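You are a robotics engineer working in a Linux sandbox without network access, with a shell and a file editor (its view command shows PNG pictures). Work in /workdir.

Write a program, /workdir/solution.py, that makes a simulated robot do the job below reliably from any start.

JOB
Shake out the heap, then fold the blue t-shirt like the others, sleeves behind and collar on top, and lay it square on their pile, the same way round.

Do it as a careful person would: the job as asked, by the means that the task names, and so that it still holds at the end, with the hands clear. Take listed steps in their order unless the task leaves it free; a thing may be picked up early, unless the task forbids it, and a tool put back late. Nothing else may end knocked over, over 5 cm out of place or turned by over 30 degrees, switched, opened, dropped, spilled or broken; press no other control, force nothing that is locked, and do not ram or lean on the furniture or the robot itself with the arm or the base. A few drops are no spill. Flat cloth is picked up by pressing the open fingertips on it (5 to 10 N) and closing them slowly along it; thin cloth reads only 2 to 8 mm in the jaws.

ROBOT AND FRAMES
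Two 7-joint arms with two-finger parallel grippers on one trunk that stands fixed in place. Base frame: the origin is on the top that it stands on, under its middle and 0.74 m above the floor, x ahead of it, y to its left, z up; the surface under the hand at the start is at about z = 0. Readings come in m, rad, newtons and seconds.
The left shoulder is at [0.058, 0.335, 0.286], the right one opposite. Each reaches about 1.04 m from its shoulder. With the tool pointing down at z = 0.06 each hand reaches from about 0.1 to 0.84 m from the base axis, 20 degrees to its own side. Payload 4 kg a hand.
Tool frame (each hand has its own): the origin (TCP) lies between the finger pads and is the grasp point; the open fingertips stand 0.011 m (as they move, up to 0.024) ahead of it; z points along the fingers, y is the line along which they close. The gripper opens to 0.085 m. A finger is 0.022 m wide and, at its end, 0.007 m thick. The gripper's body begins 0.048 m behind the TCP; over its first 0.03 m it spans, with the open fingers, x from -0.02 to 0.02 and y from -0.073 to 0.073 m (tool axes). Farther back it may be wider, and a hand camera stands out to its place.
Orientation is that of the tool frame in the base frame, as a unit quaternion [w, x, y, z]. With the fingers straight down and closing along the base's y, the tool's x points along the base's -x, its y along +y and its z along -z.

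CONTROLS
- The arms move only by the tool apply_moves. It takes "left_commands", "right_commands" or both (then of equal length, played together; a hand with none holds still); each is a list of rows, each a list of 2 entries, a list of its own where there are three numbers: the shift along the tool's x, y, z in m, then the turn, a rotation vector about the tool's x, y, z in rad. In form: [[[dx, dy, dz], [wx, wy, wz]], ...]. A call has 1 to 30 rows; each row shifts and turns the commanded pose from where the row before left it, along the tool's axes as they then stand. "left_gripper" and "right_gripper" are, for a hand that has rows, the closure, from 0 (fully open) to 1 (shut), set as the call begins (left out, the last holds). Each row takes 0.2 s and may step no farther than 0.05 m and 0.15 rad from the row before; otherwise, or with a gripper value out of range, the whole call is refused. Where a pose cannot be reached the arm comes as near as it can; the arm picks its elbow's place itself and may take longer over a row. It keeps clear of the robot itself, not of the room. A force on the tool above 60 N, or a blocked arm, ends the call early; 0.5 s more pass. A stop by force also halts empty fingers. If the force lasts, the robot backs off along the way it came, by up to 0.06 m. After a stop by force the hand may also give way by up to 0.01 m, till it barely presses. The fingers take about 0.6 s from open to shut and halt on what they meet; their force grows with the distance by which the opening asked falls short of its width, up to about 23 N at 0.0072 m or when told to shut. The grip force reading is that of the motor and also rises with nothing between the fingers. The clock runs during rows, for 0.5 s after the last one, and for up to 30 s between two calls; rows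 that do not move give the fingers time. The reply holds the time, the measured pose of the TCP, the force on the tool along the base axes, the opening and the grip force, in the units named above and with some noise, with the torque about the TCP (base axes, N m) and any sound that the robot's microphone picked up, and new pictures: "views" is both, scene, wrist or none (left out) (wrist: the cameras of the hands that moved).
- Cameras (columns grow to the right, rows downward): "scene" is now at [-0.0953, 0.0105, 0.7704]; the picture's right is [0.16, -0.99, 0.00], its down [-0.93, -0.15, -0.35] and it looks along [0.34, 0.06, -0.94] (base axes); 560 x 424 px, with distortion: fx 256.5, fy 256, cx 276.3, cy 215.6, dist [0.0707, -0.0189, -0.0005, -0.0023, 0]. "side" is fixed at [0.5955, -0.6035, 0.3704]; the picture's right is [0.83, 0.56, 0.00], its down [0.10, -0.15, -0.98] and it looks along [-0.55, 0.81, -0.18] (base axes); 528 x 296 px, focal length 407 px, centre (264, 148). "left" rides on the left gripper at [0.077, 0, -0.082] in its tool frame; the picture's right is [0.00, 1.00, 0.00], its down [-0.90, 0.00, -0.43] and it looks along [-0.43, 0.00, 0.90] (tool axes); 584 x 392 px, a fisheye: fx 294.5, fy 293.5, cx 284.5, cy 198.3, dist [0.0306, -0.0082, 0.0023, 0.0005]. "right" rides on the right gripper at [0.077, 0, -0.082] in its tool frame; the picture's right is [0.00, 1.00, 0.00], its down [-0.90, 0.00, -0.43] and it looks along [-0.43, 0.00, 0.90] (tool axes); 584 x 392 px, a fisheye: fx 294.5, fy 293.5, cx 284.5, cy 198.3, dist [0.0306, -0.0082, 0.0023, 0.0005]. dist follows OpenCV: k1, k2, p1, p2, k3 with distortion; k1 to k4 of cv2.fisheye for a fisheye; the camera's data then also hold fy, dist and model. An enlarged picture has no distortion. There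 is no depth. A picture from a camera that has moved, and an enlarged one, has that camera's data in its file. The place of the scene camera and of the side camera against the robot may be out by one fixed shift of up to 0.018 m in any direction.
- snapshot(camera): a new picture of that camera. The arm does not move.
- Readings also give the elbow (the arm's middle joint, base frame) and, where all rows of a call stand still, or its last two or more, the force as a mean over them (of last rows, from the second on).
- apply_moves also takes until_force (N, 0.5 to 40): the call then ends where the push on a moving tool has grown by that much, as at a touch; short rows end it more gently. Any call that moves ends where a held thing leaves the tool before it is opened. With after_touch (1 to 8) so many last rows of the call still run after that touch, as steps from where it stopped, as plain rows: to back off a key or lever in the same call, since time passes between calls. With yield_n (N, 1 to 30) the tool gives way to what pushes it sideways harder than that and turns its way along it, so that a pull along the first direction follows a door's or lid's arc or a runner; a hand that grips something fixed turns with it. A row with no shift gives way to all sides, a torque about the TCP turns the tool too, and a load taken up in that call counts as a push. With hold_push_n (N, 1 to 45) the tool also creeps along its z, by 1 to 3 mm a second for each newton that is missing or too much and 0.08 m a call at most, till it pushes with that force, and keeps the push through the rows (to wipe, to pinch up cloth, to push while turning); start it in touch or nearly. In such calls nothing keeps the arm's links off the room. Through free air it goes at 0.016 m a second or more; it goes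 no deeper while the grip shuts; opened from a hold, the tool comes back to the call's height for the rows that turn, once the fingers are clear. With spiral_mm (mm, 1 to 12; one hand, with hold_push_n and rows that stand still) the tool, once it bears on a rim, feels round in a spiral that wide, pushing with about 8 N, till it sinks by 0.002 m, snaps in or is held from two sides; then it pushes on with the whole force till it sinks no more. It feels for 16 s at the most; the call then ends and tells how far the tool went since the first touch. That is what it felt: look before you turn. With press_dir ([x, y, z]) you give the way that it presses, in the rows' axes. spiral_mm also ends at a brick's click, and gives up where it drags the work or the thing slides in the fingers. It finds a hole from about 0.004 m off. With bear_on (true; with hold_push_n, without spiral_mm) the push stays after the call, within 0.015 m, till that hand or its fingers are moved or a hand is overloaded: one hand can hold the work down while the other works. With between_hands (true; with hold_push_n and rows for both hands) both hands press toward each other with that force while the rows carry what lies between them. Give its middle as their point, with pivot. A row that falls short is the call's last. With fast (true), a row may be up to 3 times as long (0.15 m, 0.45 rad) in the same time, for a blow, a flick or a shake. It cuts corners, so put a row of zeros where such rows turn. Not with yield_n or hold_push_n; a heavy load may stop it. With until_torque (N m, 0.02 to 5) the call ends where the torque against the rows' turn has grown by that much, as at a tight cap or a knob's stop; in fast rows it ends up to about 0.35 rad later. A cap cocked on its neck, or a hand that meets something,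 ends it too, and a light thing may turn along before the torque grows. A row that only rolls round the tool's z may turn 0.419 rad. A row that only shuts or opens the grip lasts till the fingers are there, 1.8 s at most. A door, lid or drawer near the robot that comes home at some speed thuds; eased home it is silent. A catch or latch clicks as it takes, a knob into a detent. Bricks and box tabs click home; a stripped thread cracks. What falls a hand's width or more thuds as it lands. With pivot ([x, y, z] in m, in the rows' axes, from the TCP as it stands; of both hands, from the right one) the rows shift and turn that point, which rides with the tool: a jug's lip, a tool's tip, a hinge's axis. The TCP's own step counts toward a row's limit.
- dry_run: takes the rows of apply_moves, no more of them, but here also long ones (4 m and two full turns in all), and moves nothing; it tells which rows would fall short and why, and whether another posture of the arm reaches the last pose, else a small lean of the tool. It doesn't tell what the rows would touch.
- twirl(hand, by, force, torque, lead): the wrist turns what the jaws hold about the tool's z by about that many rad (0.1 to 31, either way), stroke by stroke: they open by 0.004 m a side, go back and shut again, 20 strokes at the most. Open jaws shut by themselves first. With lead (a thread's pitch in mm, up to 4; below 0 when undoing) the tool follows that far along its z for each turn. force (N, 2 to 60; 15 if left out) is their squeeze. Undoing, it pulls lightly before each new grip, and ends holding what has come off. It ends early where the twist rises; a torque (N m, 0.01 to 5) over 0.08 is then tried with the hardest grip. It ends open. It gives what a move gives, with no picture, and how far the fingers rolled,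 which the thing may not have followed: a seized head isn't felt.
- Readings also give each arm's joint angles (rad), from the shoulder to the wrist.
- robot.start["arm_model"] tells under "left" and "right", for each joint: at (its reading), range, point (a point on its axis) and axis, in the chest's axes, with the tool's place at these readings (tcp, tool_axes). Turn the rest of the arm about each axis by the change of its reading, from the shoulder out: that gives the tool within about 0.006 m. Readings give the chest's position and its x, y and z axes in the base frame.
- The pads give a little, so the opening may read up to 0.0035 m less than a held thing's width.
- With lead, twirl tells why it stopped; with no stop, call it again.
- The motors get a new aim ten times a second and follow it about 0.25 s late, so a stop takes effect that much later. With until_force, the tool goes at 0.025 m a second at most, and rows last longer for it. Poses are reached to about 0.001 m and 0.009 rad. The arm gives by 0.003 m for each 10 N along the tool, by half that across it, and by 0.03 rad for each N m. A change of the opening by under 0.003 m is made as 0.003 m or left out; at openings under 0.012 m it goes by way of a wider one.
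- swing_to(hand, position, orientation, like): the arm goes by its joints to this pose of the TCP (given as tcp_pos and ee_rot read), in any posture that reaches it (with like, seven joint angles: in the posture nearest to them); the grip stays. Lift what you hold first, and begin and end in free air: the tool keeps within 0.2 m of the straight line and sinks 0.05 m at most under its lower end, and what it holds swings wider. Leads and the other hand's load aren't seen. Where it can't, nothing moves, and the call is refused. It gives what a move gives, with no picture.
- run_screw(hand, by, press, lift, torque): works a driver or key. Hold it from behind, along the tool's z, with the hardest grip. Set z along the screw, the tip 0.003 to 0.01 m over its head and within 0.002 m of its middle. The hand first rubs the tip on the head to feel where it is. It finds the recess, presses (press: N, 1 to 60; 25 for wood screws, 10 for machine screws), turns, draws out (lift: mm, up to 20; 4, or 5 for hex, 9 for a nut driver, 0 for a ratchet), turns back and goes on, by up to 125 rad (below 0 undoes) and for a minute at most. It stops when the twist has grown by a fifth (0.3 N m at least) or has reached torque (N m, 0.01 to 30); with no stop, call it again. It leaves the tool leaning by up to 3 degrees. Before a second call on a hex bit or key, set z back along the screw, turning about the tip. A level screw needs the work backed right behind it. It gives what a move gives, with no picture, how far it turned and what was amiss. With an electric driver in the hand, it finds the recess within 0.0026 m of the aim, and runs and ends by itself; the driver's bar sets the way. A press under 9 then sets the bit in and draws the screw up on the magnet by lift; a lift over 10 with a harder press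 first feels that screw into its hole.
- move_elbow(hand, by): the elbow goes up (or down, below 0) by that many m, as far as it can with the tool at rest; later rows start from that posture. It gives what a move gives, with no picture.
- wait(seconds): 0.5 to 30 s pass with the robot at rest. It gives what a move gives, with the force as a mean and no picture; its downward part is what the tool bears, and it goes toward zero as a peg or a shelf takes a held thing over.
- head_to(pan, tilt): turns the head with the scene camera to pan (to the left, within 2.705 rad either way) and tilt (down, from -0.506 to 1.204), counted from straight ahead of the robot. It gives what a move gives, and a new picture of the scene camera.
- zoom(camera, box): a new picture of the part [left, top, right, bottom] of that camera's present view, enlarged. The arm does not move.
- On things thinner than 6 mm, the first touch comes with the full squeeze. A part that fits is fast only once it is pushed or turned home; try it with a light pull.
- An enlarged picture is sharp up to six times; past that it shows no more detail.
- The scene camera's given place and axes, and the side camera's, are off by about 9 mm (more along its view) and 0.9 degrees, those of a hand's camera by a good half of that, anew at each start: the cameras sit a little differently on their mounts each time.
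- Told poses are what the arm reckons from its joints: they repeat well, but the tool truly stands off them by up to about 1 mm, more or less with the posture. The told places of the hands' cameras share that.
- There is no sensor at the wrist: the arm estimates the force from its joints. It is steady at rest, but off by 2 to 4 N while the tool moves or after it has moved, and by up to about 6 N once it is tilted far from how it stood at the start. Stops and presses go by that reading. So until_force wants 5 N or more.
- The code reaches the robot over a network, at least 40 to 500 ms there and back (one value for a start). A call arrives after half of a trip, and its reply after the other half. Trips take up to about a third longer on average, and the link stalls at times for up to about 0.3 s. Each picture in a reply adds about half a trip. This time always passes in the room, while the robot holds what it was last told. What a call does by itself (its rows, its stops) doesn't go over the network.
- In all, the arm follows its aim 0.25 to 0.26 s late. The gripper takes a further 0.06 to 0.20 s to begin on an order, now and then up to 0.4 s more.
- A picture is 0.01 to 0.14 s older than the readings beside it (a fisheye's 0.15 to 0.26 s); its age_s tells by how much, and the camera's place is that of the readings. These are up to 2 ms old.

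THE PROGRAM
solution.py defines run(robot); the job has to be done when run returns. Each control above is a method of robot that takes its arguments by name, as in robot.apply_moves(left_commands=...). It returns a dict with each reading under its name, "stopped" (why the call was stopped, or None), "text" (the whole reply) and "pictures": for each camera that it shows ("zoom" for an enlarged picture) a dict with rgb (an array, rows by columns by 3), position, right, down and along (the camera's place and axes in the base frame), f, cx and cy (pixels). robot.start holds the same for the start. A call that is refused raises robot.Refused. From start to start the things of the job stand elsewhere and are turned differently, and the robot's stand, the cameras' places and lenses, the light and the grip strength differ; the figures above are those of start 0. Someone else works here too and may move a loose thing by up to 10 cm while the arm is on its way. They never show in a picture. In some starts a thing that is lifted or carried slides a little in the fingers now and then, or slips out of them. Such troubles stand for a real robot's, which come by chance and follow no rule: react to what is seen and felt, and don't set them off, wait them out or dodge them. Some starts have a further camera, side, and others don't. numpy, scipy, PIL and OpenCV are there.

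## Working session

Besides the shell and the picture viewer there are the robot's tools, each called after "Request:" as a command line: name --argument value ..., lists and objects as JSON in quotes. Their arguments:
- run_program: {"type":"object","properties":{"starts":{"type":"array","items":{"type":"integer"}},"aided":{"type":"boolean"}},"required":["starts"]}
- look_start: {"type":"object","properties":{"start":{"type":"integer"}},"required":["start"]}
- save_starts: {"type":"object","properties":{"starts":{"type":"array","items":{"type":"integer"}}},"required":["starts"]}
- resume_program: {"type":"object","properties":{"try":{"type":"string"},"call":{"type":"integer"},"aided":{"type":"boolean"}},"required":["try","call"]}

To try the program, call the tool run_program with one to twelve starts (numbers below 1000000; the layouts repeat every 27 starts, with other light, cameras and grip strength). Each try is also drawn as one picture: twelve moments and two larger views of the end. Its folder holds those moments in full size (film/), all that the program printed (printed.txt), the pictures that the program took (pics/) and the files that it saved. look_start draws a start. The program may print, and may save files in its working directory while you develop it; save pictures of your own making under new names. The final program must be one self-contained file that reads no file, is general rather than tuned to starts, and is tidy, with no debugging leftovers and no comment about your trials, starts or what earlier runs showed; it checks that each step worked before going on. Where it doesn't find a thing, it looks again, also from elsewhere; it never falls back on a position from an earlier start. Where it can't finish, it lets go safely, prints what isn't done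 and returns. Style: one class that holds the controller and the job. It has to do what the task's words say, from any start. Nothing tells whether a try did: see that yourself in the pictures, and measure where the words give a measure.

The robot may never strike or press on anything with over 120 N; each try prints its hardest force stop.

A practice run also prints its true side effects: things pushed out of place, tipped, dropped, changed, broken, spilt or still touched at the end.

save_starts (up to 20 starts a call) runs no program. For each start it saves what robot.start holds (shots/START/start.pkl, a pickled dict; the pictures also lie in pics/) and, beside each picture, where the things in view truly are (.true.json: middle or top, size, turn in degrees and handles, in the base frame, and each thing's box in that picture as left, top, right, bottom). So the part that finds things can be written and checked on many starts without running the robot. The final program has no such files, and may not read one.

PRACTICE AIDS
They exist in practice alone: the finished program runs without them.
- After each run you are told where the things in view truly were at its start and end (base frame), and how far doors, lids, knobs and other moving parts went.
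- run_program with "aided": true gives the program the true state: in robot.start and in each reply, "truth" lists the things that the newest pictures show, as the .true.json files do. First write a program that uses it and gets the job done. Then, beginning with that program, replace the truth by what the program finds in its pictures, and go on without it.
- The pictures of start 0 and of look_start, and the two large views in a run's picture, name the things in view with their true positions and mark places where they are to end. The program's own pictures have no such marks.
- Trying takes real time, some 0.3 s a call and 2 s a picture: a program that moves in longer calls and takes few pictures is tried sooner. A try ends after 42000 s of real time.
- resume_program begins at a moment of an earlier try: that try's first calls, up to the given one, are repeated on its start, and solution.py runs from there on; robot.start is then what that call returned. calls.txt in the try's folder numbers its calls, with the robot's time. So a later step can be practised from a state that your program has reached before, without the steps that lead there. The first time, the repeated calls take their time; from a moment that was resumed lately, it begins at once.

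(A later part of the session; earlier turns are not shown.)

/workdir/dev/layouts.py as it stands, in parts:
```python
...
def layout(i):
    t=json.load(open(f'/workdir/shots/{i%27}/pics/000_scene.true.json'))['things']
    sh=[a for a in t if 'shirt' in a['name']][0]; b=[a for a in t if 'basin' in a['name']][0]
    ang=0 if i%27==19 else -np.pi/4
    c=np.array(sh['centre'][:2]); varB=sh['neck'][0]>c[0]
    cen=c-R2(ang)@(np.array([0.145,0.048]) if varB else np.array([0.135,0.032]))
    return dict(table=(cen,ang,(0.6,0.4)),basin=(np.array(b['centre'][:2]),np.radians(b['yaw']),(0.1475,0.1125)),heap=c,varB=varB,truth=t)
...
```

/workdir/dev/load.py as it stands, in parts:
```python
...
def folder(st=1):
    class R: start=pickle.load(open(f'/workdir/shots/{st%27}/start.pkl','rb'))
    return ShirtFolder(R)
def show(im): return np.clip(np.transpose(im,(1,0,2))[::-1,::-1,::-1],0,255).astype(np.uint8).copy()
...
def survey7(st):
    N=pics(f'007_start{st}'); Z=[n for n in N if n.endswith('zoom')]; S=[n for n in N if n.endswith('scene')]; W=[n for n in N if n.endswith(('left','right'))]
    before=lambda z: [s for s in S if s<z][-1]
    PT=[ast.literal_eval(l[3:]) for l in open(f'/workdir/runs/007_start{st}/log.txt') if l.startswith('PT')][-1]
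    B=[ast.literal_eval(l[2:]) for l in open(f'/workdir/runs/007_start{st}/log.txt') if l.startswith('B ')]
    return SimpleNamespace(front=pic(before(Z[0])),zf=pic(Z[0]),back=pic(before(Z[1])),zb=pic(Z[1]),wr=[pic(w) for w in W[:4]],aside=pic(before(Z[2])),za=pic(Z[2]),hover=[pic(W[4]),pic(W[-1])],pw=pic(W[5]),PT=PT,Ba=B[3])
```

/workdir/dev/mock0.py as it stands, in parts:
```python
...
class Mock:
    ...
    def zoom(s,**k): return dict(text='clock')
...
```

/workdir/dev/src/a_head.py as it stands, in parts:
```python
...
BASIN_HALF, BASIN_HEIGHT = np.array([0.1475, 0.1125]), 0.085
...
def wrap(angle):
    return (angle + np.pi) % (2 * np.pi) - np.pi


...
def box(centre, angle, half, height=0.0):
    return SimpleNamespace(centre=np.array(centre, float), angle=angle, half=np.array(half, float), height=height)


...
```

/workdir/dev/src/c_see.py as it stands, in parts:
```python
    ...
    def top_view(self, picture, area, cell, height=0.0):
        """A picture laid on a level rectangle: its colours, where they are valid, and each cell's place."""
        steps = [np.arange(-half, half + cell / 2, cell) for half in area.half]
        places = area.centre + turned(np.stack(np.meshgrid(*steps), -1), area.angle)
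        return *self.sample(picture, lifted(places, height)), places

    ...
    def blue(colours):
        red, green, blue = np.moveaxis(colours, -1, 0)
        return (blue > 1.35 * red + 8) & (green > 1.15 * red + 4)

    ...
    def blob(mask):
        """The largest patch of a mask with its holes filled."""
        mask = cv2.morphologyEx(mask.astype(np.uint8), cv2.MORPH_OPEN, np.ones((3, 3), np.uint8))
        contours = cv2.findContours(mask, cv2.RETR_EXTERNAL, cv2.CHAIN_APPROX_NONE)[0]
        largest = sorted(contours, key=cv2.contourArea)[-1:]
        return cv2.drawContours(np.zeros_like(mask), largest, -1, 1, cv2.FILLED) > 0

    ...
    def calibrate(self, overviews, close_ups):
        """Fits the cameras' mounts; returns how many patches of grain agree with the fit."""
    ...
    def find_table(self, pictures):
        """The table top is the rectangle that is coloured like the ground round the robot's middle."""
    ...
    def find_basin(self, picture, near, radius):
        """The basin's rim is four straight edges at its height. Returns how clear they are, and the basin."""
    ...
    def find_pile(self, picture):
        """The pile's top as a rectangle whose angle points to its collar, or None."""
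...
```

View /workdir/start0/pics/000_scene.png

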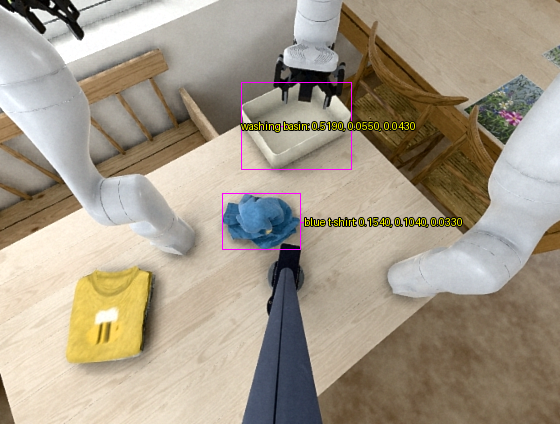

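```bash
cd /workdir/runs; python3 -c "
import cv2,numpy as np,glob
rows=[]
for st in (1,4,19):
    N=sorted(glob.glob(f'005_start{st}/pics/*zoom.png'))
    S=sorted(glob.glob(f'005_start{st}/pics/*scene.png'))
    ims=[cv2.resize(cv2.imread(n),(560,424)) for n in [N[0],S[-2] if st!=19 else N[1],N[-1]]]
    rows.append(np.hstack(ims))
cv2.imwrite('/tmp/a.png',np.vstack(rows))
"; grep -h "blue t" -r /workdir/shots/1/pics/*scene.true.json | head -3; python3 -c "
import json;d=json.load(open('/workdir/shots/1/pics/000_scene.true.json'));print(json.dumps(d,indent=0)[:3000])"
```

```text
{"time_s": 0.0, "things": [{"name": "blue t-shirt", "centre": [0.224, 0.033, 0.033], "corners": [[0.254, -0.085, 0.004], [0.31, 0.099, 0.008], [0.194, 0.138, 0.03], [0.162, -0.033, 0.004]], "top_z": 0.116, "own_corners": [[0.275, -0.02, 0.002], [0.226, 0.021, 0.002], [0.263, 0.131, 0.001], [0.209, -0.063, 0.001]], "lies_open": 0.2, "neck": [0.173, 0.109, 0.002], "box": [225, 229, 300, 281]}, {"name": "washing basin", "centre": [0.584, -0.014, 0.043], "size": [0.295, 0.225, 0.085], "yaw": -43.0, "tilt": 0, "foot_top_z": [0.0, 0.085], "box": [223, 117, 320, 206]}]}
{
"time_s": 0.0,
"things": [
{
"name": "blue t-shirt",
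"centre": [
0.224,
0.033,
0.033
],
"corners": [
[
0.254,
-0.085,
0.004
],
[
0.31,
0.099,
0.008
],
[
0.194,
0.138,
0.03
],
[
0.162,
-0.033,
0.004
]
],
"top_z": 0.116,
"own_corners": [
[
0.275,
-0.02,
0.002
],
[
0.226,
0.021,
0.002
],
[
0.263,
0.131,
0.001
],
[
0.209,
-0.063,
0.001
]
],
"lies_open": 0.2,
"neck": [
0.173,
0.109,
0.002
],
"box": [
225,
229,
300,
281
]
},
{
"name": "washing basin",
"centre": [
0.584,
-0.014,
0.043
],
"size": [
0.295,
0.225,
0.085
],
"yaw": -43.0,
"tilt": 0,
"foot_top_z": [
0.0,
0.085
],
"box": [
223,
117,
320,
206
]
}
]
}
```

View /tmp/a.png

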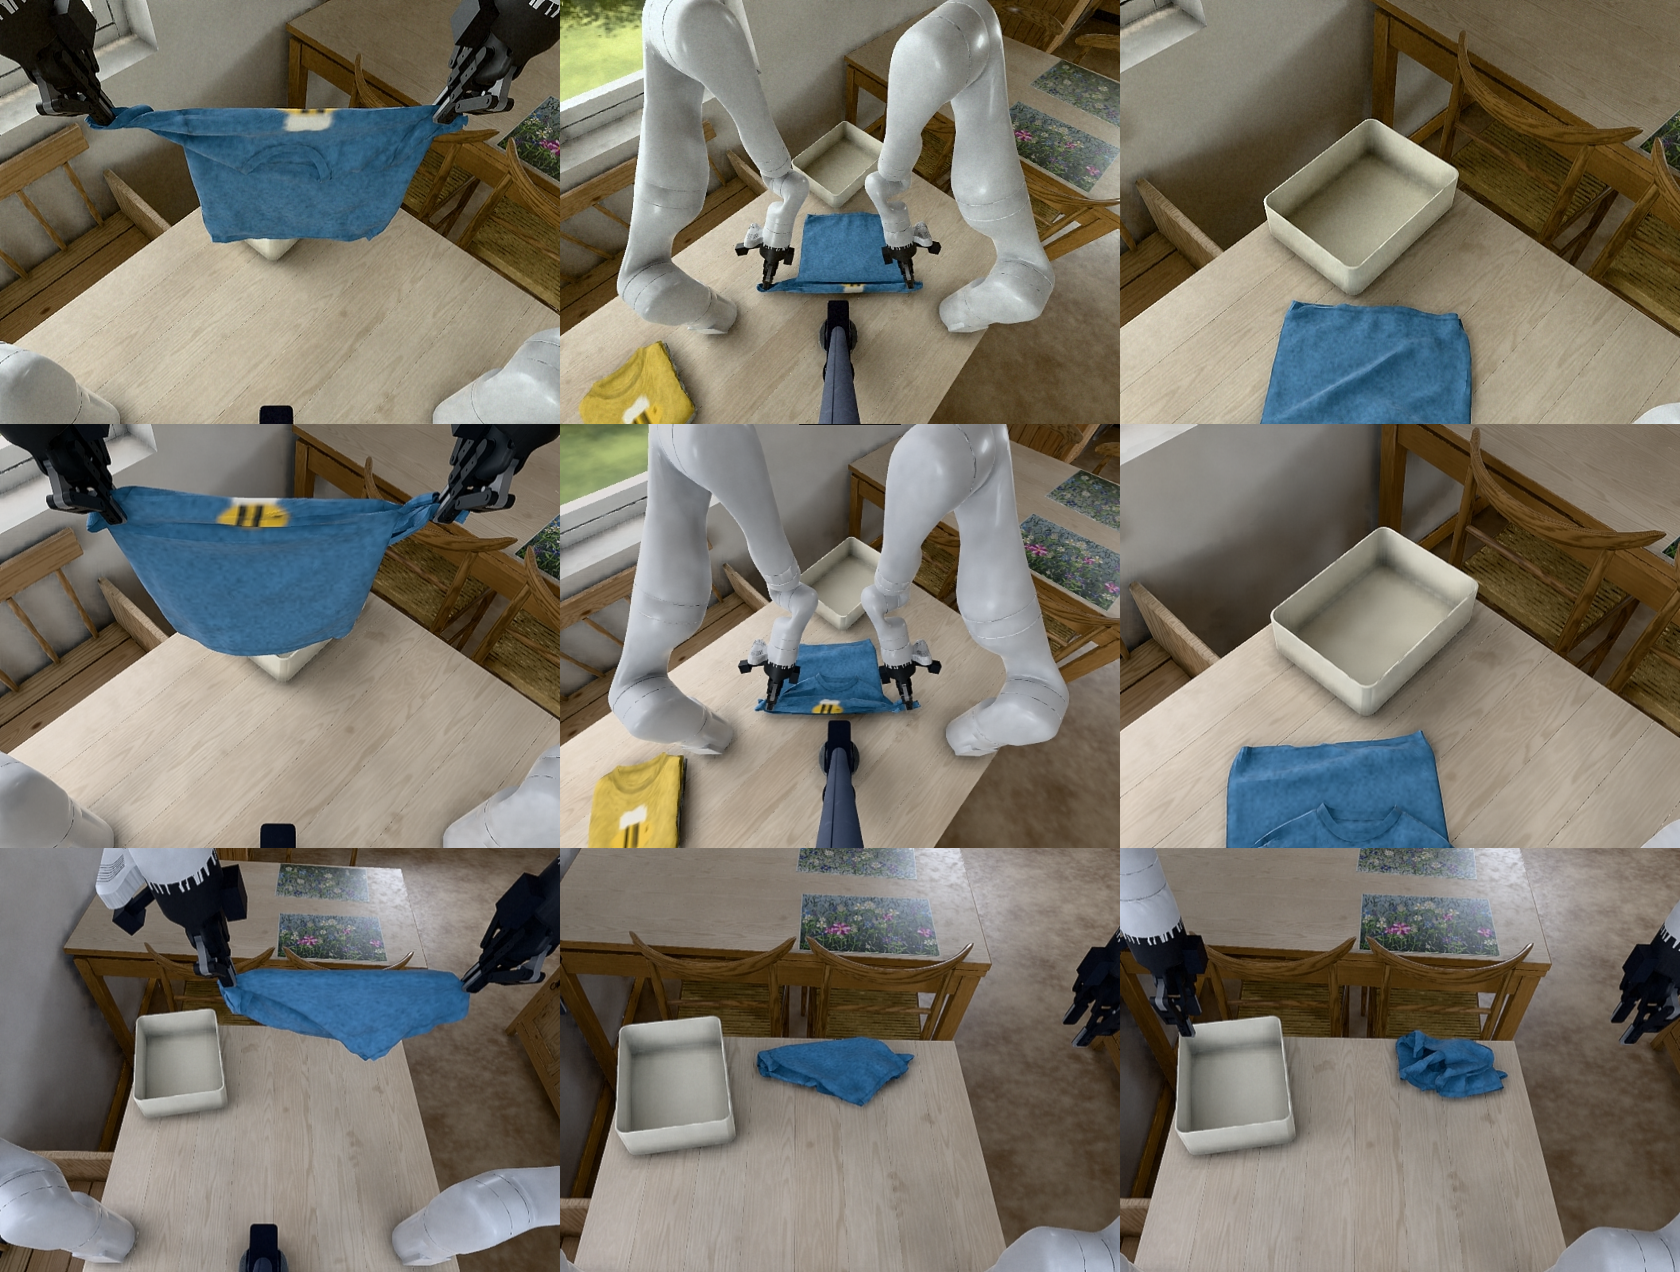

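```bash
cd /workdir/dev; cat layouts.py; cat > t_cal.py <<'E'
from load import *
for st in (27,34,36,127,52,33):
    f=folder(st); S=survey7(st); L=layout(st%27)
    if st==27: print(L, S.PT, S.Ba)
    log=open(f'/workdir/runs/007_start{st}/log.txt').read()
    B0=[ast.literal_eval(l[2:]) for l in log.split('\n') if l.startswith('B ')][0]
    t=time.time(); f.table=f.find_table([S.front,S.back]); t1=time.time()
    f.pile=f.find_pile(S.back); p0=f.pile
    f.basin=box(B0['centre'][:2],np.radians(B0['yaw']),BASIN_HALF,BASIN_HEIGHT)
    t2=time.time(); n=f.calibrate([S.zf,S.zb],S.wr); t3=time.time()
    p1=f.find_pile(S.zb); PT=[p for p in S.PT if 'yellow' in p['name']][0]
    print(st,'agree',n,'t',round(t1-t,1),round(t3-t2,1),'pile err before',(p0.centre-PT['centre'][:2]).round(3),'after',(p1.centre-PT['centre'][:2]).round(3),np.degrees(wrap(p1.angle-np.radians(PT['yaw']+90))).round(1),(2*p1.half).round(3))
    for c in f.mount: print('    ',c,(f.mount[c]*1000).round(1))
E
python3 t_cal.py
```

```text
import json, numpy as np
def R2(a): return np.array([[np.cos(a),-np.sin(a)],[np.sin(a),np.cos(a)]])
def layout(i):
    t=json.load(open(f'/workdir/shots/{i%27}/pics/000_scene.true.json'))['things']
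    sh=[a for a in t if 'shirt' in a['name']][0]; b=[a for a in t if 'basin' in a['name']][0]
    ang=0 if i%27==19 else -np.pi/4
    c=np.array(sh['centre'][:2]); varB=sh['neck'][0]>c[0]
    cen=c-R2(ang)@(np.array([0.145,0.048]) if varB else np.array([0.135,0.032]))
    return dict(table=(cen,ang,(0.6,0.4)),basin=(np.array(b['centre'][:2]),np.radians(b['yaw']),(0.1475,0.1125)),heap=c,varB=varB,truth=t)
def sdbox(P,c,a,h,r=0):
    q=np.abs((P-c)@R2(a))-np.array(h)+r
    return np.linalg.norm(np.maximum(q,0),axis=-1)+np.minimum(q.max(-1),0)-r
{'table': (array([0.03591317, 0.176832  ]), -0.7853981633974483, (0.6, 0.4)), 'basin': (array([0.519, 0.055]), np.float64(-0.8377580409572782), (0.1475, 0.1125)), 'heap': array([0.154, 0.104]), 'varB': np.False_, 'truth': [{'name': 'blue t-shirt', 'centre': [0.154, 0.104, 0.033], 'corners': [[0.183, -0.015, 0.004], [0.239, 0.169, 0.008], [0.123, 0.209, 0.03], [0.091, 0.037, 0.004]], 'top_z': 0.116, 'own_corners': [[0.204, 0.051, 0.002], [0.155, 0.092, 0.002], [0.193, 0.202, 0.001], [0.138, 0.008, 0.001]], 'lies_open': 0.2, 'neck': [0.102, 0.179, 0.002], 'box': [222, 193, 300, 249]}, {'name': 'washing basin', 'centre': [0.519, 0.055, 0.043], 'size': [0.295, 0.225, 0.085], 'yaw': -48.0, 'tilt': 0, 'foot_top_z': [0.0, 0.085], 'box': [241, 82, 351, 169]}]} [{'name': 'folded yellow t-shirt', 'centre': [-0.158, 0.428, 0.031], 'size': [0.189, 0.229, 0.021], 'yaw': -75.0, 'tilt': 0, 'foot_top_z': [0.021, 0.042]}, {'name': 'folded white t-shirt', 'centre': [-0.162, 0.431, 0.01], 'size': [0.189, 0.229, 0.021], 'yaw': -76.0, 'tilt': 0, 'foot_top_z': [-0.002, 0.022]}] {'name': 'washing basin', 'centre': [0.144, 0.525, 0.043], 'size': [0.295, 0.225, 0.085], 'yaw': -45.0, 'tilt': 0, 'foot_top_z': [0.0, 0.085]}
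27 agree 270 t 0.2 6.5 pile err before [ 0.006 -0.003] after [-0.011 -0.003] 0.0 [0.207 0.177]
     scene [  5.6  -7.9 -10.   -4.4  -2.1   6.6  -2.2   0.1  -8.8]
     left [-6.1  2.6 -1.9 -0.2  0.1 -4.7  0.  -0.   0. ]
     right [  2.3   8.8 -15.7   1.4  -1.3   1.5  -0.    0.    0. ]
34 agree 252 t 0.1 6.0 pile err before [-0.009  0.01 ] after [-0.003 -0.006] 0.5 [0.209 0.176]
     scene [ -7.5   2.3   0.1  -3.6   6.1   6.9   4.9  -4.9 -14.9]
     left [ 0.6 -1.7  2.8  3.1 -3.8  4.6  0.   0.  -0. ]
     right [ 5.6  2.4 -6.1 -4.1 -3.7 -8.3 -0.  -0.   0. ]
36 agree 252 t 0.2 6.4 pile err before [ 0.003 -0.018] after [-0.001 -0.008] 0.5 [0.209 0.174]
     scene [ 8.1 -7.2 -8.3  3.4 -3.3  6.6  3.   0.5 -8.1]
     left [-9.8 -3.8 -9.4 -4.8  0.2 -8.2  0.  -0.   0. ]
     right [-1.   1.4  2.1  1.5  3.9  2.5 -0.   0.   0. ]
127 agree 372 t 0.1 6.0 pile err before [-0.002  0.01 ] after [ 0.003 -0.01 ] 0.0 [0.21  0.177]
     scene [-17.5  -6.6  -5.9  -1.4   1.3  12.5   3.9  -6.6 -20.5]
     left [ 0.6 -3.1  0.4 -0.1 -5.1  8.7  0.   0.  -0. ]
     right [ 1.9 -3.3  1.3  0.5  3.5 -1.9 -0.  -0.   0. ]
52 agree 189 t 0.1 5.8 pile err before [0.01  0.005] after [-0.004 -0.01 ] -1.0 [0.209 0.176]
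     scene [ -4.9 -10.    6.6  -5.2  -1.8   7.1  -2.5  -1.9  -9.7]
     left [ 3.8  7.5 -2.7  0.8  0.4  0.7  0.   0.  -0. ]
     right [-6.2  8.  -1.   3.2 -5.2 -3.2 -0.  -0.   0. ]
33 agree 182 t 0.1 5.9 pile err before [-0.015  0.002] after [-0.004 -0.003] 1.0 [0.207 0.176]
     scene [-7.8  5.1 -0.9  1.4  1.2  4.   1.7 -2.5 -7.2]
     left [-0.   0.4  3.1  3.6  0.1  0.5  0.   0.  -0. ]
     right [-8.8 -1.9 -3.7  1.9  1.9 13.4 -0.  -0.  -0. ]
```

```bash
cd /workdir/dev; cat > t_cal2.py <<'E'
from load import *
rows=[]
M={}
for st in (27,34,36,127,52,33):
    f=folder(st); S=survey7(st); L=layout(st%27)
    log=open(f'/workdir/runs/007_start{st}/log.txt').read()
    B0=[ast.literal_eval(l[2:]) for l in log.split('\n') if l.startswith('B ')][0]
    f.table=f.find_table([S.front,S.back]); f.pile=f.find_pile(S.back)
    f.basin=box(B0['centre'][:2],np.radians(B0['yaw']),BASIN_HALF,BASIN_HEIGHT)
    n=f.calibrate([S.zf,S.zb],S.wr); M[st]=f.mount
    PT=[p for p in S.PT if 'yellow' in p['name']][0]; P=box(PT['centre'][:2],np.radians(PT['yaw']+90),(0.2291/2,0.189/2))
    ims=[]
    for p,b,h in ((S.zf,f.basin,0.085),(S.zb,P,0.035),(S.pw,P,0.035)):
        area=box(b.centre,b.angle,(0.17,0.14)); c,s,pl=f.top_view(p,area,0.001,h)
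        im=np.clip(c[:,:,::-1],0,255).astype(np.uint8).copy()
        cv2.rectangle(im,tuple(((area.half-b.half)*1000).astype(int).tolist()),tuple(((area.half+b.half)*1000).astype(int).tolist()),(0,0,255),1)
        ims.append(im)
    rows.append(np.vstack(ims))
pickle.dump(M,open('/tmp/mounts7.pkl','wb'))
cv2.imwrite('/tmp/a.png',np.hstack(rows))
E
python3 t_cal2.py
```

```text
(no output)
```

View /tmp/a.png

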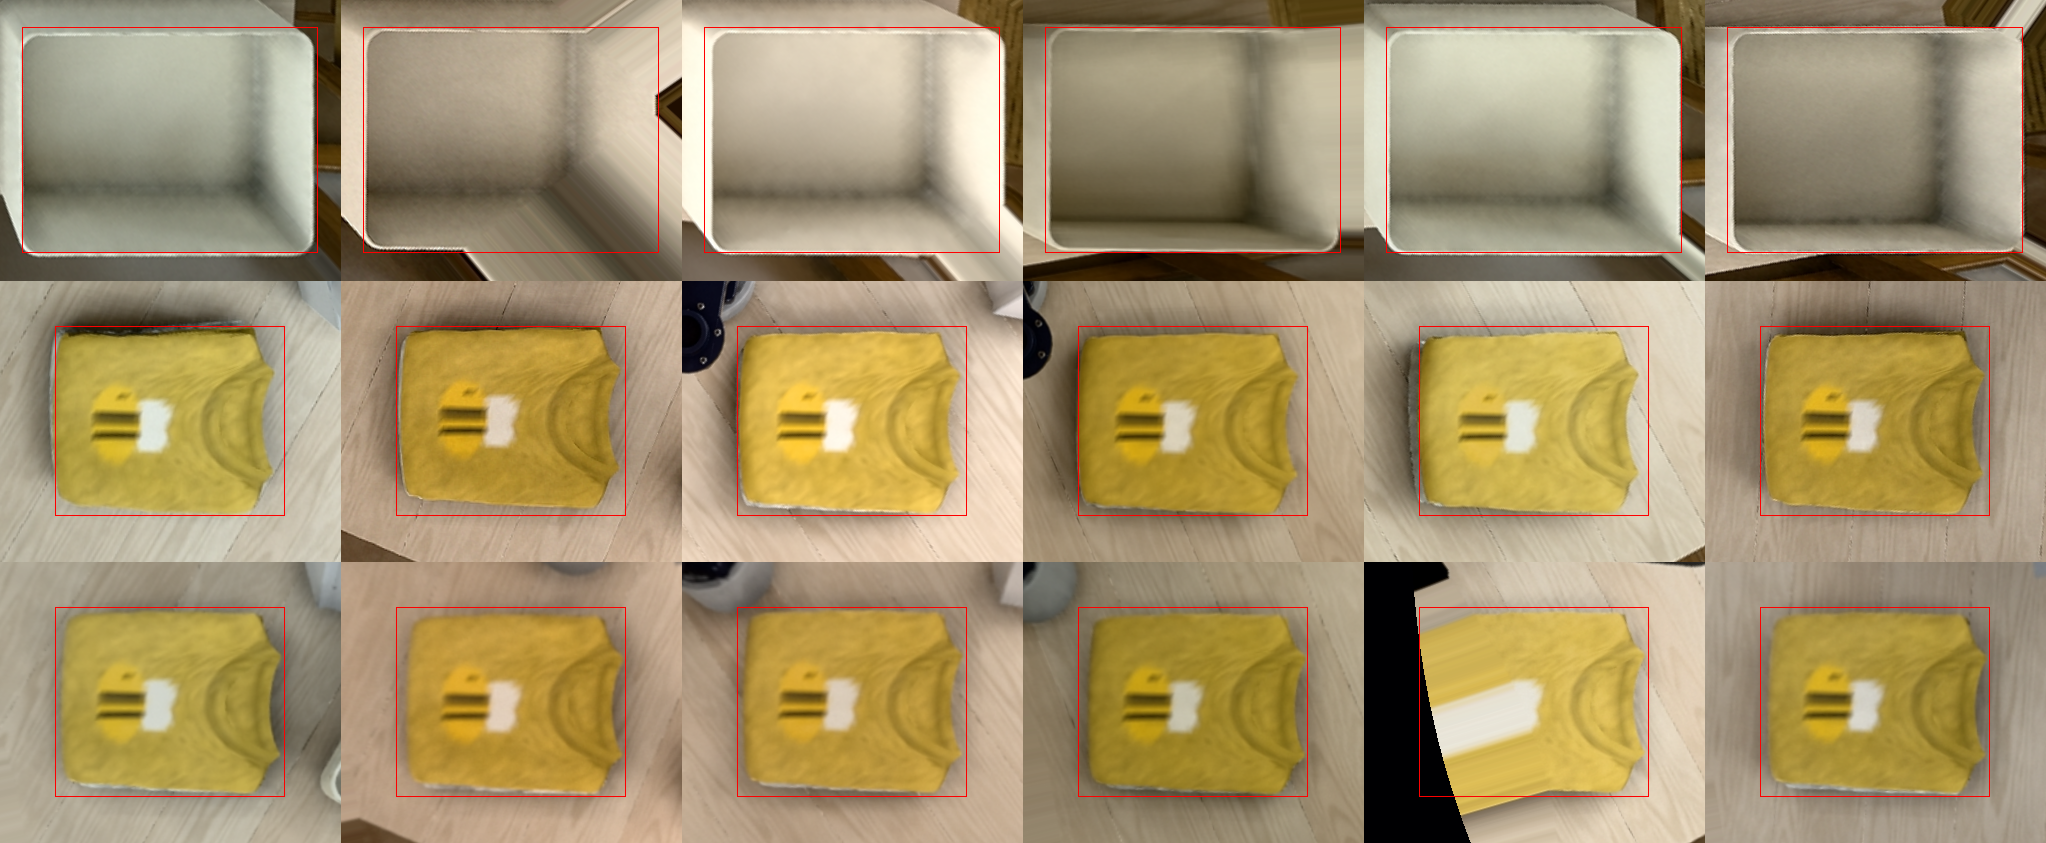

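```bash
cd /workdir/dev; cat > t_bas.py <<'E'
from load import *
M=pickle.load(open('/tmp/mounts7.pkl','rb'))
ims=[]
for st in (27,34,36,127,52,33):
    f=folder(st); S=survey7(st); L=layout(st%27); f.mount=M[st]
    f.table=f.find_table([S.front,S.back])
    for p in (S.front,S.zf):
        t=time.time(); sc,b=f.find_basin(p,np.array([0.55,0.0]),0.25)
        print(st,round(sc,4),(b.centre-L['basin'][0]).round(3),np.degrees(wrap(2*(b.angle-L['basin'][1]))/2).round(1),round(time.time()-t,1),end=' | ')
    print('table',(f.table.centre-L['table'][0]).round(3),f.table.half.round(3),np.degrees(f.table.angle).round(1))
    ims.append(np.vstack([S.front['rgb'],S.zf['rgb'],S.back['rgb']])[:,:,::-1])
print(S.zf['rgb'].shape)
cv2.imwrite('/tmp/a.png',cv2.resize(np.hstack(ims),None,fx=0.6,fy=0.6,interpolation=cv2.INTER_AREA))
E
python3 t_bas.py; ls /workdir/runs/004_start3/pics; python3 -c "
from layouts import *
for i in range(27):
    L=layout(i); print(i,L['table'][0].round(2),L['basin'][0],round(np.degrees(L['basin'][1])),L['heap'],L['varB'])"
```

```text
27 0.0379 [-0.     0.002] 0.0 0.2 | 27 0.0386 [-0.003  0.002] -0.5 0.3 | table [-0.01  -0.021] [0.402 0.6  ] 45.5
34 0.0422 [-0.004  0.   ] 1.0 0.2 | 34 0.0176 [-0.077  0.02 ] 0.5 0.3 | table [-0.005 -0.018] [0.399 0.594] 45.5
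36 0.0393 [ 0.002 -0.001] 1.0 0.3 | 36 0.0333 [-0.022 -0.018] 0.5 0.3 | table [-0.004 -0.018] [0.402 0.603] 45.5
127 0.0459 [ 0.001 -0.004] 1.0 0.2 | 127 0.0342 [-0.061 -0.014] 0.5 0.2 | table [ 0.008 -0.021] [0.6   0.399] 0.0
52 0.0411 [-0.002 -0.002] 0.5 0.2 | 52 0.0412 [-0.002 -0.002] 0.0 0.2 | table [-0.004 -0.021] [0.402 0.6  ] 45.0
33 0.0416 [0.003 0.002] -1.0 0.2 | 33 0.0332 [-0.049  0.033] 1.5 0.2 | table [ 0.012 -0.042] [0.399 0.627] 45.0
(420, 560, 3)
000_left.json
000_left.png
000_right.json
000_right.png
000_scene.json
000_scene.png
000_side.json
000_side.png
001_scene.json
001_scene.png
002_scene.json
002_scene.png
0 [0.04 0.18] [0.519 0.055] -48 [0.154 0.104] False
1 [0.11 0.11] [ 0.584 -0.014] -43 [0.224 0.033] False
2 [0.04 0.18] [0.518 0.023] -52 [0.172 0.108] True
3 [ 0.07 -0.07] [ 0.529 -0.187] -36 [ 0.207 -0.14 ] True
4 [0.11 0.11] [ 0.563 -0.027] -42 [0.242 0.037] True
5 [ 0.11 -0.04] [ 0.6   -0.167] -49 [ 0.224 -0.108] False
6 [ 0.04 -0.11] [ 0.512 -0.25 ] -35 [ 0.154 -0.179] False
7 [ 0.14 -0.14] [ 0.613 -0.278] -55 [ 0.26  -0.214] False
8 [0.11 0.11] [ 0.572 -0.043] -55 [0.224 0.033] False
9 [ 0.11 -0.04] [ 0.58  -0.195] -54 [ 0.224 -0.108] False
10 [0.11 0.11] [ 0.571 -0.05 ] -32 [0.224 0.033] False
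11 [0.04 0.11] [ 0.507 -0.021] -44 [0.154 0.033] False
12 [0.11 0.11] [ 0.57  -0.011] -52 [0.242 0.037] True
13 [ 0.04 -0.04] [ 0.501 -0.187] -58 [ 0.172 -0.104] True
14 [0.11 0.11] [ 0.588 -0.06 ] -47 [0.224 0.033] False
15 [0.04 0.11] [ 0.503 -0.011] -38 [0.172 0.037] True
16 [ 0.07 -0.  ] [ 0.55  -0.146] -34 [ 0.189 -0.073] False
17 [ 0.11 -0.04] [ 0.573 -0.176] -34 [ 0.242 -0.104] True
18 [ 0.11 -0.04] [ 0.572 -0.17 ] -40 [ 0.224 -0.108] False
19 [0.1 0. ] [0.526 0.241] 10 [0.245 0.048] True
20 [0.04 0.18] [0.51  0.021] -39 [0.154 0.104] False
21 [0.11 0.11] [ 0.57  -0.024] -48 [0.242 0.037] True
22 [0.04 0.11] [ 0.507 -0.006] -41 [0.172 0.037] True
23 [0.11 0.11] [ 0.614 -0.037] -46 [0.242 0.037] True
24 [ 0.18 -0.11] [ 0.636 -0.237] -55 [ 0.295 -0.179] False
25 [0.04 0.11] [ 0.515 -0.023] -41 [0.172 0.037] True
26 [ 0.07 -0.07] [ 0.542 -0.204] -44 [ 0.189 -0.143] False
```

View /tmp/a.png

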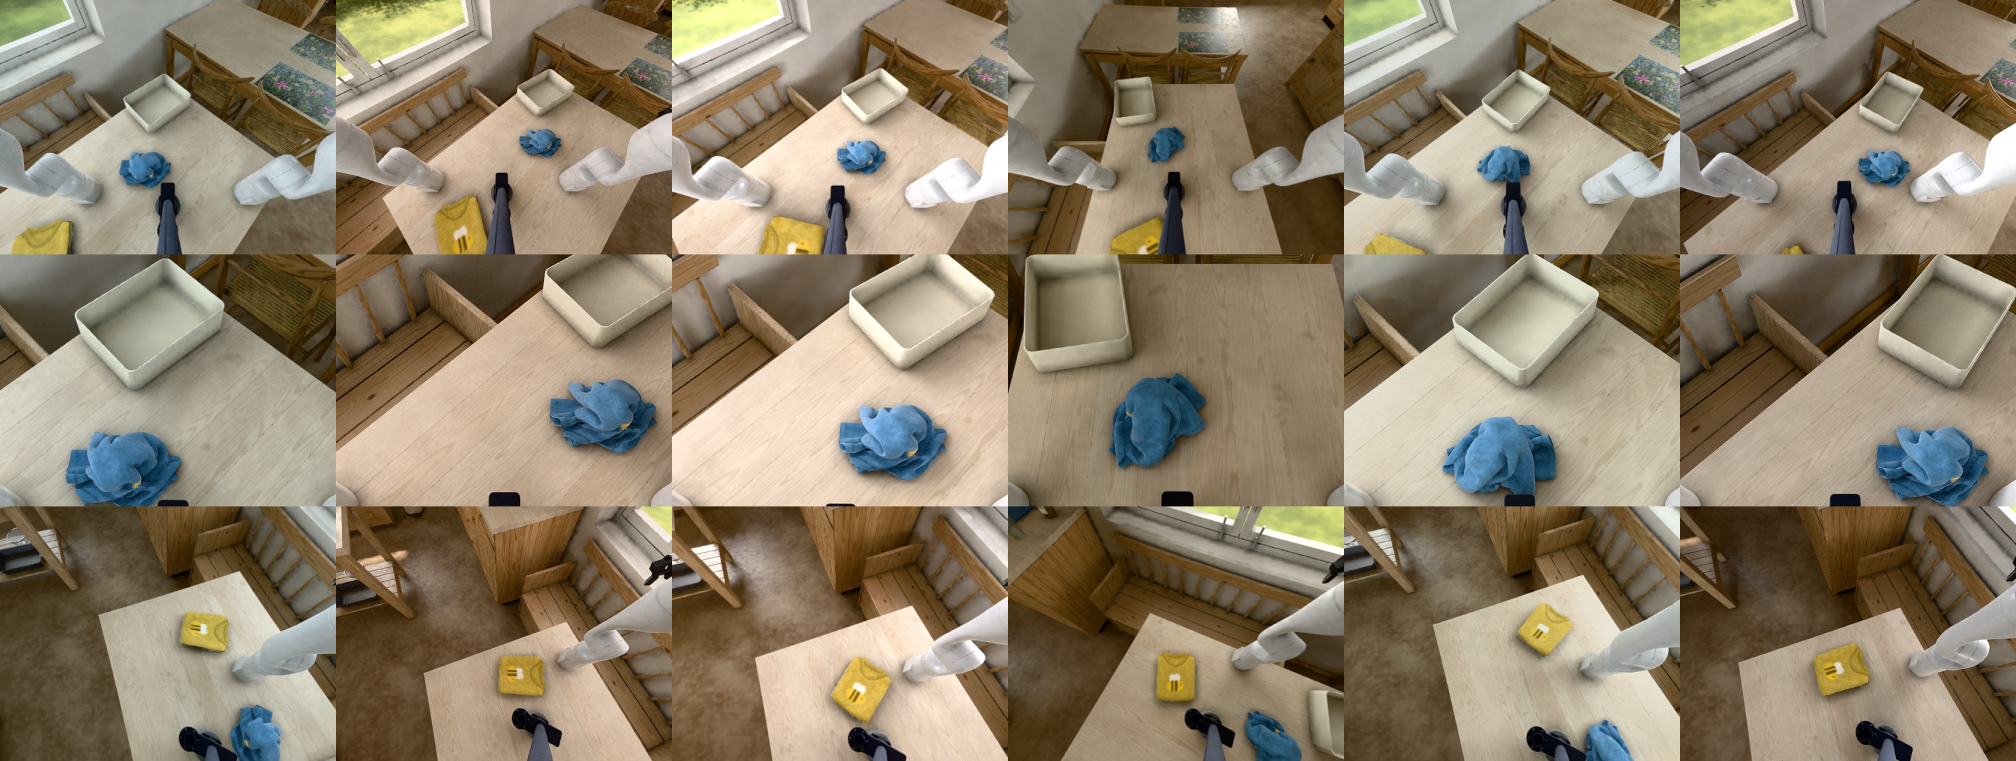

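```bash
cd /workdir/dev; cat > t_heap.py <<'E'
from load import *
M=pickle.load(open('/tmp/mounts7.pkl','rb'))
rows=[]
for st in (27,34,127,52):
    f=folder(st); S=survey7(st); L=layout(st%27); f.mount=M[st]
    T=[t for t in L['truth'] if 'blue' in t['name']][0]
    area=box(L['heap'],0,(0.14,0.15)); ims=[]; inter=True
    for p in [S.zf]+S.wr:
        c,s,pl=f.top_view(p,area,0.001,0.004); m=f.blue(c)
        dark=c.mean(-1)<45
        inter=inter&(m|~s|dark)
        im=np.clip(c,0,255).astype(np.uint8).copy()
        for k in T['own_corners']: cv2.circle(im,tuple(((np.array(k[:2])-pl[0,0])*1000).astype(int).tolist()),3,(255,0,0),-1)
        ims.append(show(im))
    im=np.dstack([f.blob(inter)*200]*3).astype(np.uint8).copy()
    for k in T['own_corners']: cv2.circle(im,tuple(((np.array(k[:2])-pl[0,0])*1000).astype(int).tolist()),3,(255,0,0),-1)
    ims.append(show(im)); rows.append(np.hstack(ims))
cv2.imwrite('/tmp/a.png',np.vstack(rows))
E
python3 t_heap.py
```

```text
(no output)
```

View /tmp/a.png

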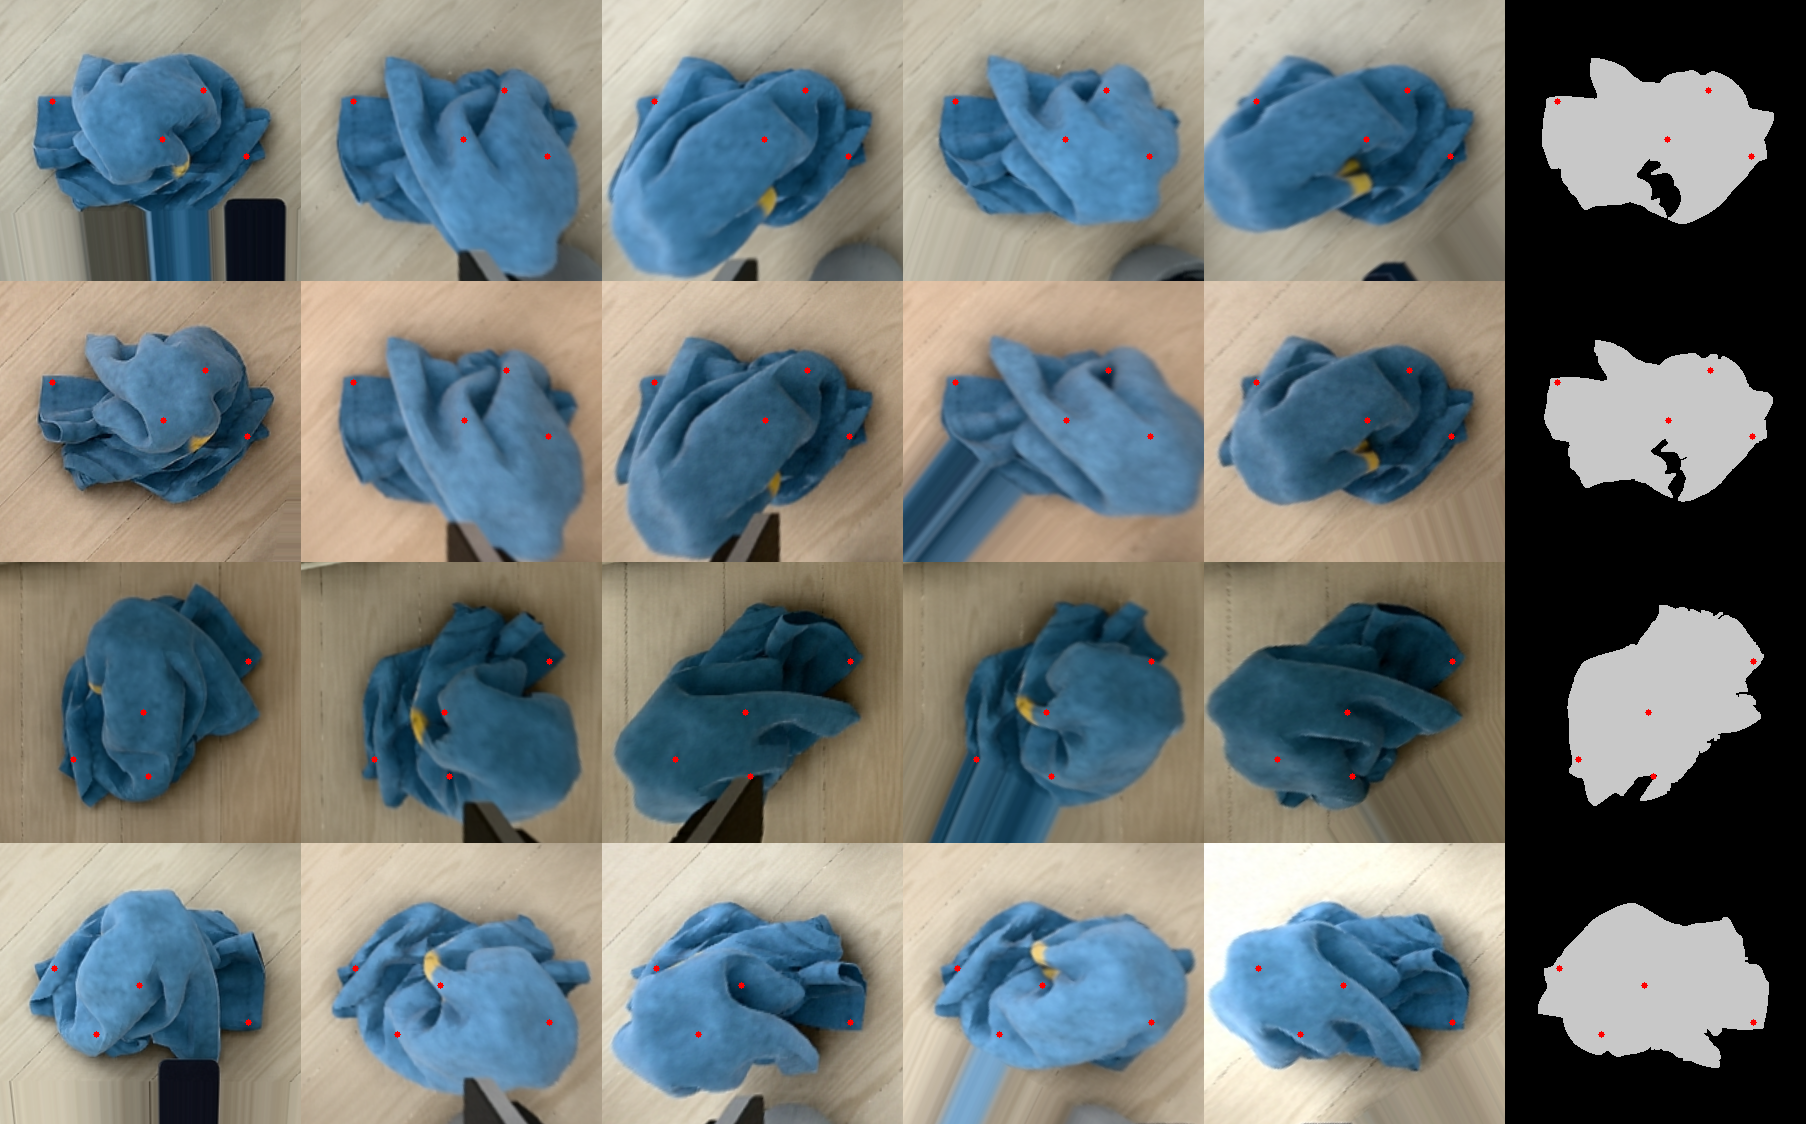

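```bash
cd /workdir/runs; grep -A3 -E "shut|press|half" 005_start{4,19,46,73,100}/printed.txt | grep -v " T " | cut -c1-130; python3 -c "
import cv2,numpy as np,glob
rows=[]
for st,ks in ((1,(7,9,12)),(4,(8,10,13))):
  for h in ('left','right'):
    ims=[cv2.imread(f'005_start{st}/pics/{k:03d}_{h}.png')[100:392,100:480] for k in ks]
    rows.append(np.vstack(ims))
cv2.imwrite('/tmp/a.png',cv2.resize(np.hstack(rows),None,fx=1.3,fy=1.3))
"
```

```text
005_start4/printed.txt:7 [apply_moves press] clock 35.7 real 38.1 stopped None
005_start4/printed.txt-     l [0.2542, 0.1147, 0.0138] F [-0.2, 0.5, 6.0] gap 0.0857 0.5 [0.78, 0.604, -0.063, 2.368, 0.176, 0.178
005_start4/printed.txt-     r [0.2096, -0.0433, 0.0144] F [-1.8, 0.0, 6.1] gap 0.0857 0.8 [1.093, 0.618, 0.003, 2.276, 0.01, 0.239
005_start4/printed.txt:8 [apply_moves shut] clock 40.6 real 311.5 stopped None
005_start4/printed.txt-     l [0.2548, 0.1139, 0.028] F [-0.7, 0.7, 7.1] gap 0.0084 21.6 [0.764, 0.555, -0.079, 2.367, 0.159, 0.22
005_start4/printed.txt-     r [0.2087, -0.0422, 0.028] F [-1.7, 0.6, 7.0] gap 0.0048 21.8 [1.08, 0.579, -0.007, 2.264, 0.0, 0.295,
--
005_start19/printed.txt:7 [apply_moves press] clock 36.4 real 45.2 stopped None
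005_start19/printed.txt-     l [0.1987, 0.1113, 0.0283] F [-0.5, 0.4, 7.3] gap 0.04 0.5 [1.154, 0.567, 0.086, 2.347, 0.086, 0.356,
005_start19/printed.txt-     r [0.2792, -0.0316, 0.0263] F [0.0, 1.2, 5.8] gap 0.0406 0.6 [0.852, 0.637, -0.11, 2.108, 0.157, 0.40
005_start19/printed.txt:8 [apply_moves shut] clock 39.8 real 232.5 stopped None
005_start19/printed.txt-     l [0.1986, 0.1107, 0.0297] F [-0.4, 0.2, 6.9] gap 0.0048 36.9 [1.154, 0.562, 0.086, 2.346, 0.082, 0.3
005_start19/printed.txt-     r [0.2789, -0.0318, 0.028] F [-0.4, 0.4, 7.4] gap 0.0045 37.2 [0.853, 0.632, -0.108, 2.11, 0.154, 0.4
--
005_start19/printed.txt:21 [apply_moves press] clock 72.2 real 34.0 stopped None
005_start19/printed.txt-     l [0.4249, -0.096, 0.0224] F [-0.4, 2.4, 7.1] gap 0.0397 0.5 [0.89, 0.904, 0.054, 1.415, -0.059, 0.82
005_start19/printed.txt-     r [0.6438, -0.1201, 0.0299] F [-0.2, -0.8, 7.2] gap 0.0403 1.4 [0.414, 1.014, 0.152, 1.127, -0.148, 1
005_start19/printed.txt:22 [apply_moves shut] clock 78.7 real 230.9 stopped None
005_start19/printed.txt-     l [0.4257, -0.0971, 0.0236] F [-0.2, 1.7, 7.3] gap 0.0 29.6 [0.892, 0.902, 0.056, 1.415, -0.059, 0.82
005_start19/printed.txt-     r [0.6444, -0.1201, 0.0322] F [-2.3, -0.4, 6.8] gap 0.0045 7.2 [0.412, 1.009, 0.152, 1.133, -0.152, 1
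--
005_start46/printed.txt:7 [apply_moves shut] clock 38.4 real 180.2 stopped None
005_start46/printed.txt-     l [0.1995, 0.1099, 0.0298] F [-0.6, -0.5, 7.0] gap 0.0083 25.8 [1.148, 0.564, 0.082, 2.342, 0.077, 0.
005_start46/printed.txt-     r [0.279, -0.0322, 0.0284] F [-1.3, 1.7, 6.4] gap 0.0068 15.9 [0.848, 0.63, -0.11, 2.11, 0.147, 0.407
--
005_start46/printed.txt:20 [apply_moves shut] clock 70.8 real 88.3 stopped None
005_start46/printed.txt-     l [0.2609, -0.1175, 0.031] F [-0.9, -1.0, 7.1] gap 0.0039 25.6 [1.133, 0.773, -0.021, 1.7, 0.021, 0.6
005_start46/printed.txt-     r [0.4771, -0.1544, 0.024] F [-1.5, -1.5, 7.8] gap 0.0 20.8 [0.508, 0.737, 0.164, 1.841, -0.199, 0.57
--
005_start73/printed.txt:7 [apply_moves shut] clock 40.8 real 379.9 stopped None
005_start73/printed.txt-     l [0.1983, 0.1094, 0.0286] F [-3.8, -0.7, 32.3] gap 0.0053 9.4 [1.152, 0.567, 0.084, 2.342, 0.073, 0.
005_start73/printed.txt-     r [0.2788, -0.0303, 0.0278] F [-2.6, 0.8, 22.9] gap 0.0032 39.6 [0.862, 0.63, -0.101, 2.119, 0.152, 0
--
005_start73/printed.txt:19 [apply_moves shut] clock 71.0 real 179.8 stopped None
005_start73/printed.txt-     l [0.6395, -0.0959, 0.0302] F [-1.4, -0.1, 15.7] gap 0.0032 8.1 [0.656, 1.314, 0.143, 0.428, -0.143, 
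005_start73/printed.txt-     r [0.4198, -0.1112, 0.0237] F [-0.1, 3.2, 5.7] gap 0.0 31.3 [0.578, 0.695, 0.049, 1.948, -0.065, 0.49
--
005_start100/printed.txt:7 [apply_moves press] clock 25.1 real 41.6 stopped None
005_start100/printed.txt-     l [0.1991, 0.1114, 0.0262] F [-0.9, 0.5, 6.8] gap 0.0504 0.5 [1.147, 0.574, 0.084, 2.344, 0.077, 0.3
005_start100/printed.txt-     r [0.2794, -0.0321, 0.025] F [0.1, -0.3, 6.9] gap 0.0504 1.4 [0.855, 0.641, -0.099, 2.107, 0.133, 0.
005_start100/printed.txt:8 [apply_moves half] clock 26.9 real 99.4 stopped None
005_start100/printed.txt-     l [0.1992, 0.111, 0.0292] F [-0.4, -0.4, 7.0] gap 0.024 2.8 [1.145, 0.564, 0.084, 2.346, 0.075, 0.36
005_start100/printed.txt-     r [0.2782, -0.0315, 0.0279] F [-3.0, -0.3, 6.1] gap 0.0249 1.6 [0.866, 0.632, -0.093, 2.107, 0.129, 
005_start100/printed.txt:9 [apply_moves shut] clock 33.2 real 387.7 stopped None
005_start100/printed.txt-     l [0.199, 0.1105, 0.0299] F [-0.7, -0.5, 7.1] gap 0.0084 16.5 [1.14, 0.564, 0.079, 2.337, 0.072, 0.3
005_start100/printed.txt-     r [0.2787, -0.0314, 0.0281] F [-1.4, 0.1, 7.0] gap 0.0073 6.9 [0.859, 0.63, -0.096, 2.112, 0.127, 0.
--
005_start100/printed.txt:22 [apply_moves press] clock 61.1 real 31.0 stopped None
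005_start100/printed.txt-     l [0.2659, -0.1096, 0.0246] F [-0.5, 2.3, 6.1] gap 0.0508 1.0 [1.143, 0.777, 0.007, 1.723, 0.012, 0.
005_start100/printed.txt-     r [0.4839, -0.1433, 0.0205] F [-2.3, 1.8, 9.3] gap 0.0508 2.2 [0.572, 0.764, 0.243, 1.803, -0.295, 0
005_start100/printed.txt:23 [apply_moves half] clock 62.5 real 32.6 stopped stopped in row 1 (right hand): the held thing left the
005_start100/printed.txt-     l [0.2688, -0.1116, 0.0279] F [-1.4, 0.9, 3.2] gap 0.0249 0.5 [1.145, 0.771, 0.012, 1.719, 0.014, 0.
005_start100/printed.txt-     r [0.4845, -0.1433, 0.0239] F [-0.1, 1.0, -0.3] gap 0.0249 0.0 [0.572, 0.757, 0.246, 1.801, -0.295, 
005_start100/printed.txt-     | stopped in row 1 (right hand): the held thing left the tool; the commanded pose is now the measure
--
005_start100/printed.txt:24 [apply_moves shut] clock 68.8 real 202.9 stopped None
005_start100/printed.txt-     l [0.2701, -0.1126, 0.0277] F [-0.2, 0.7, 6.9] gap 0.0055 5.6 [1.143, 0.773, 0.014, 1.714, 0.01, 0.6
005_start100/printed.txt-     r [0.485, -0.143, 0.0238] F [-1.2, 0.1, 7.2] gap 0.0 34.8 [0.574, 0.757, 0.246, 1.801, -0.295, 0.616[ WARN:0@0.092] global loadsave.cpp:275 findDecoder imread_('005_start4/pics/008_left.png'): can't open/read file: check file path/integrity
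Traceback (most recent call last):
  File "<string>", line 6, in <module>
    ims=[cv2.imread(f'005_start{st}/pics/{k:03d}_{h}.png')[100:392,100:480] for k in ks]
         ~~~~~~~~~~~~~~~~~~~~~~~~~~~~~~~~~~~~~~~~~~~~~~~~~^^^^^^^^^^^^^^^^^
TypeError: 'NoneType' object is not subscriptable
```

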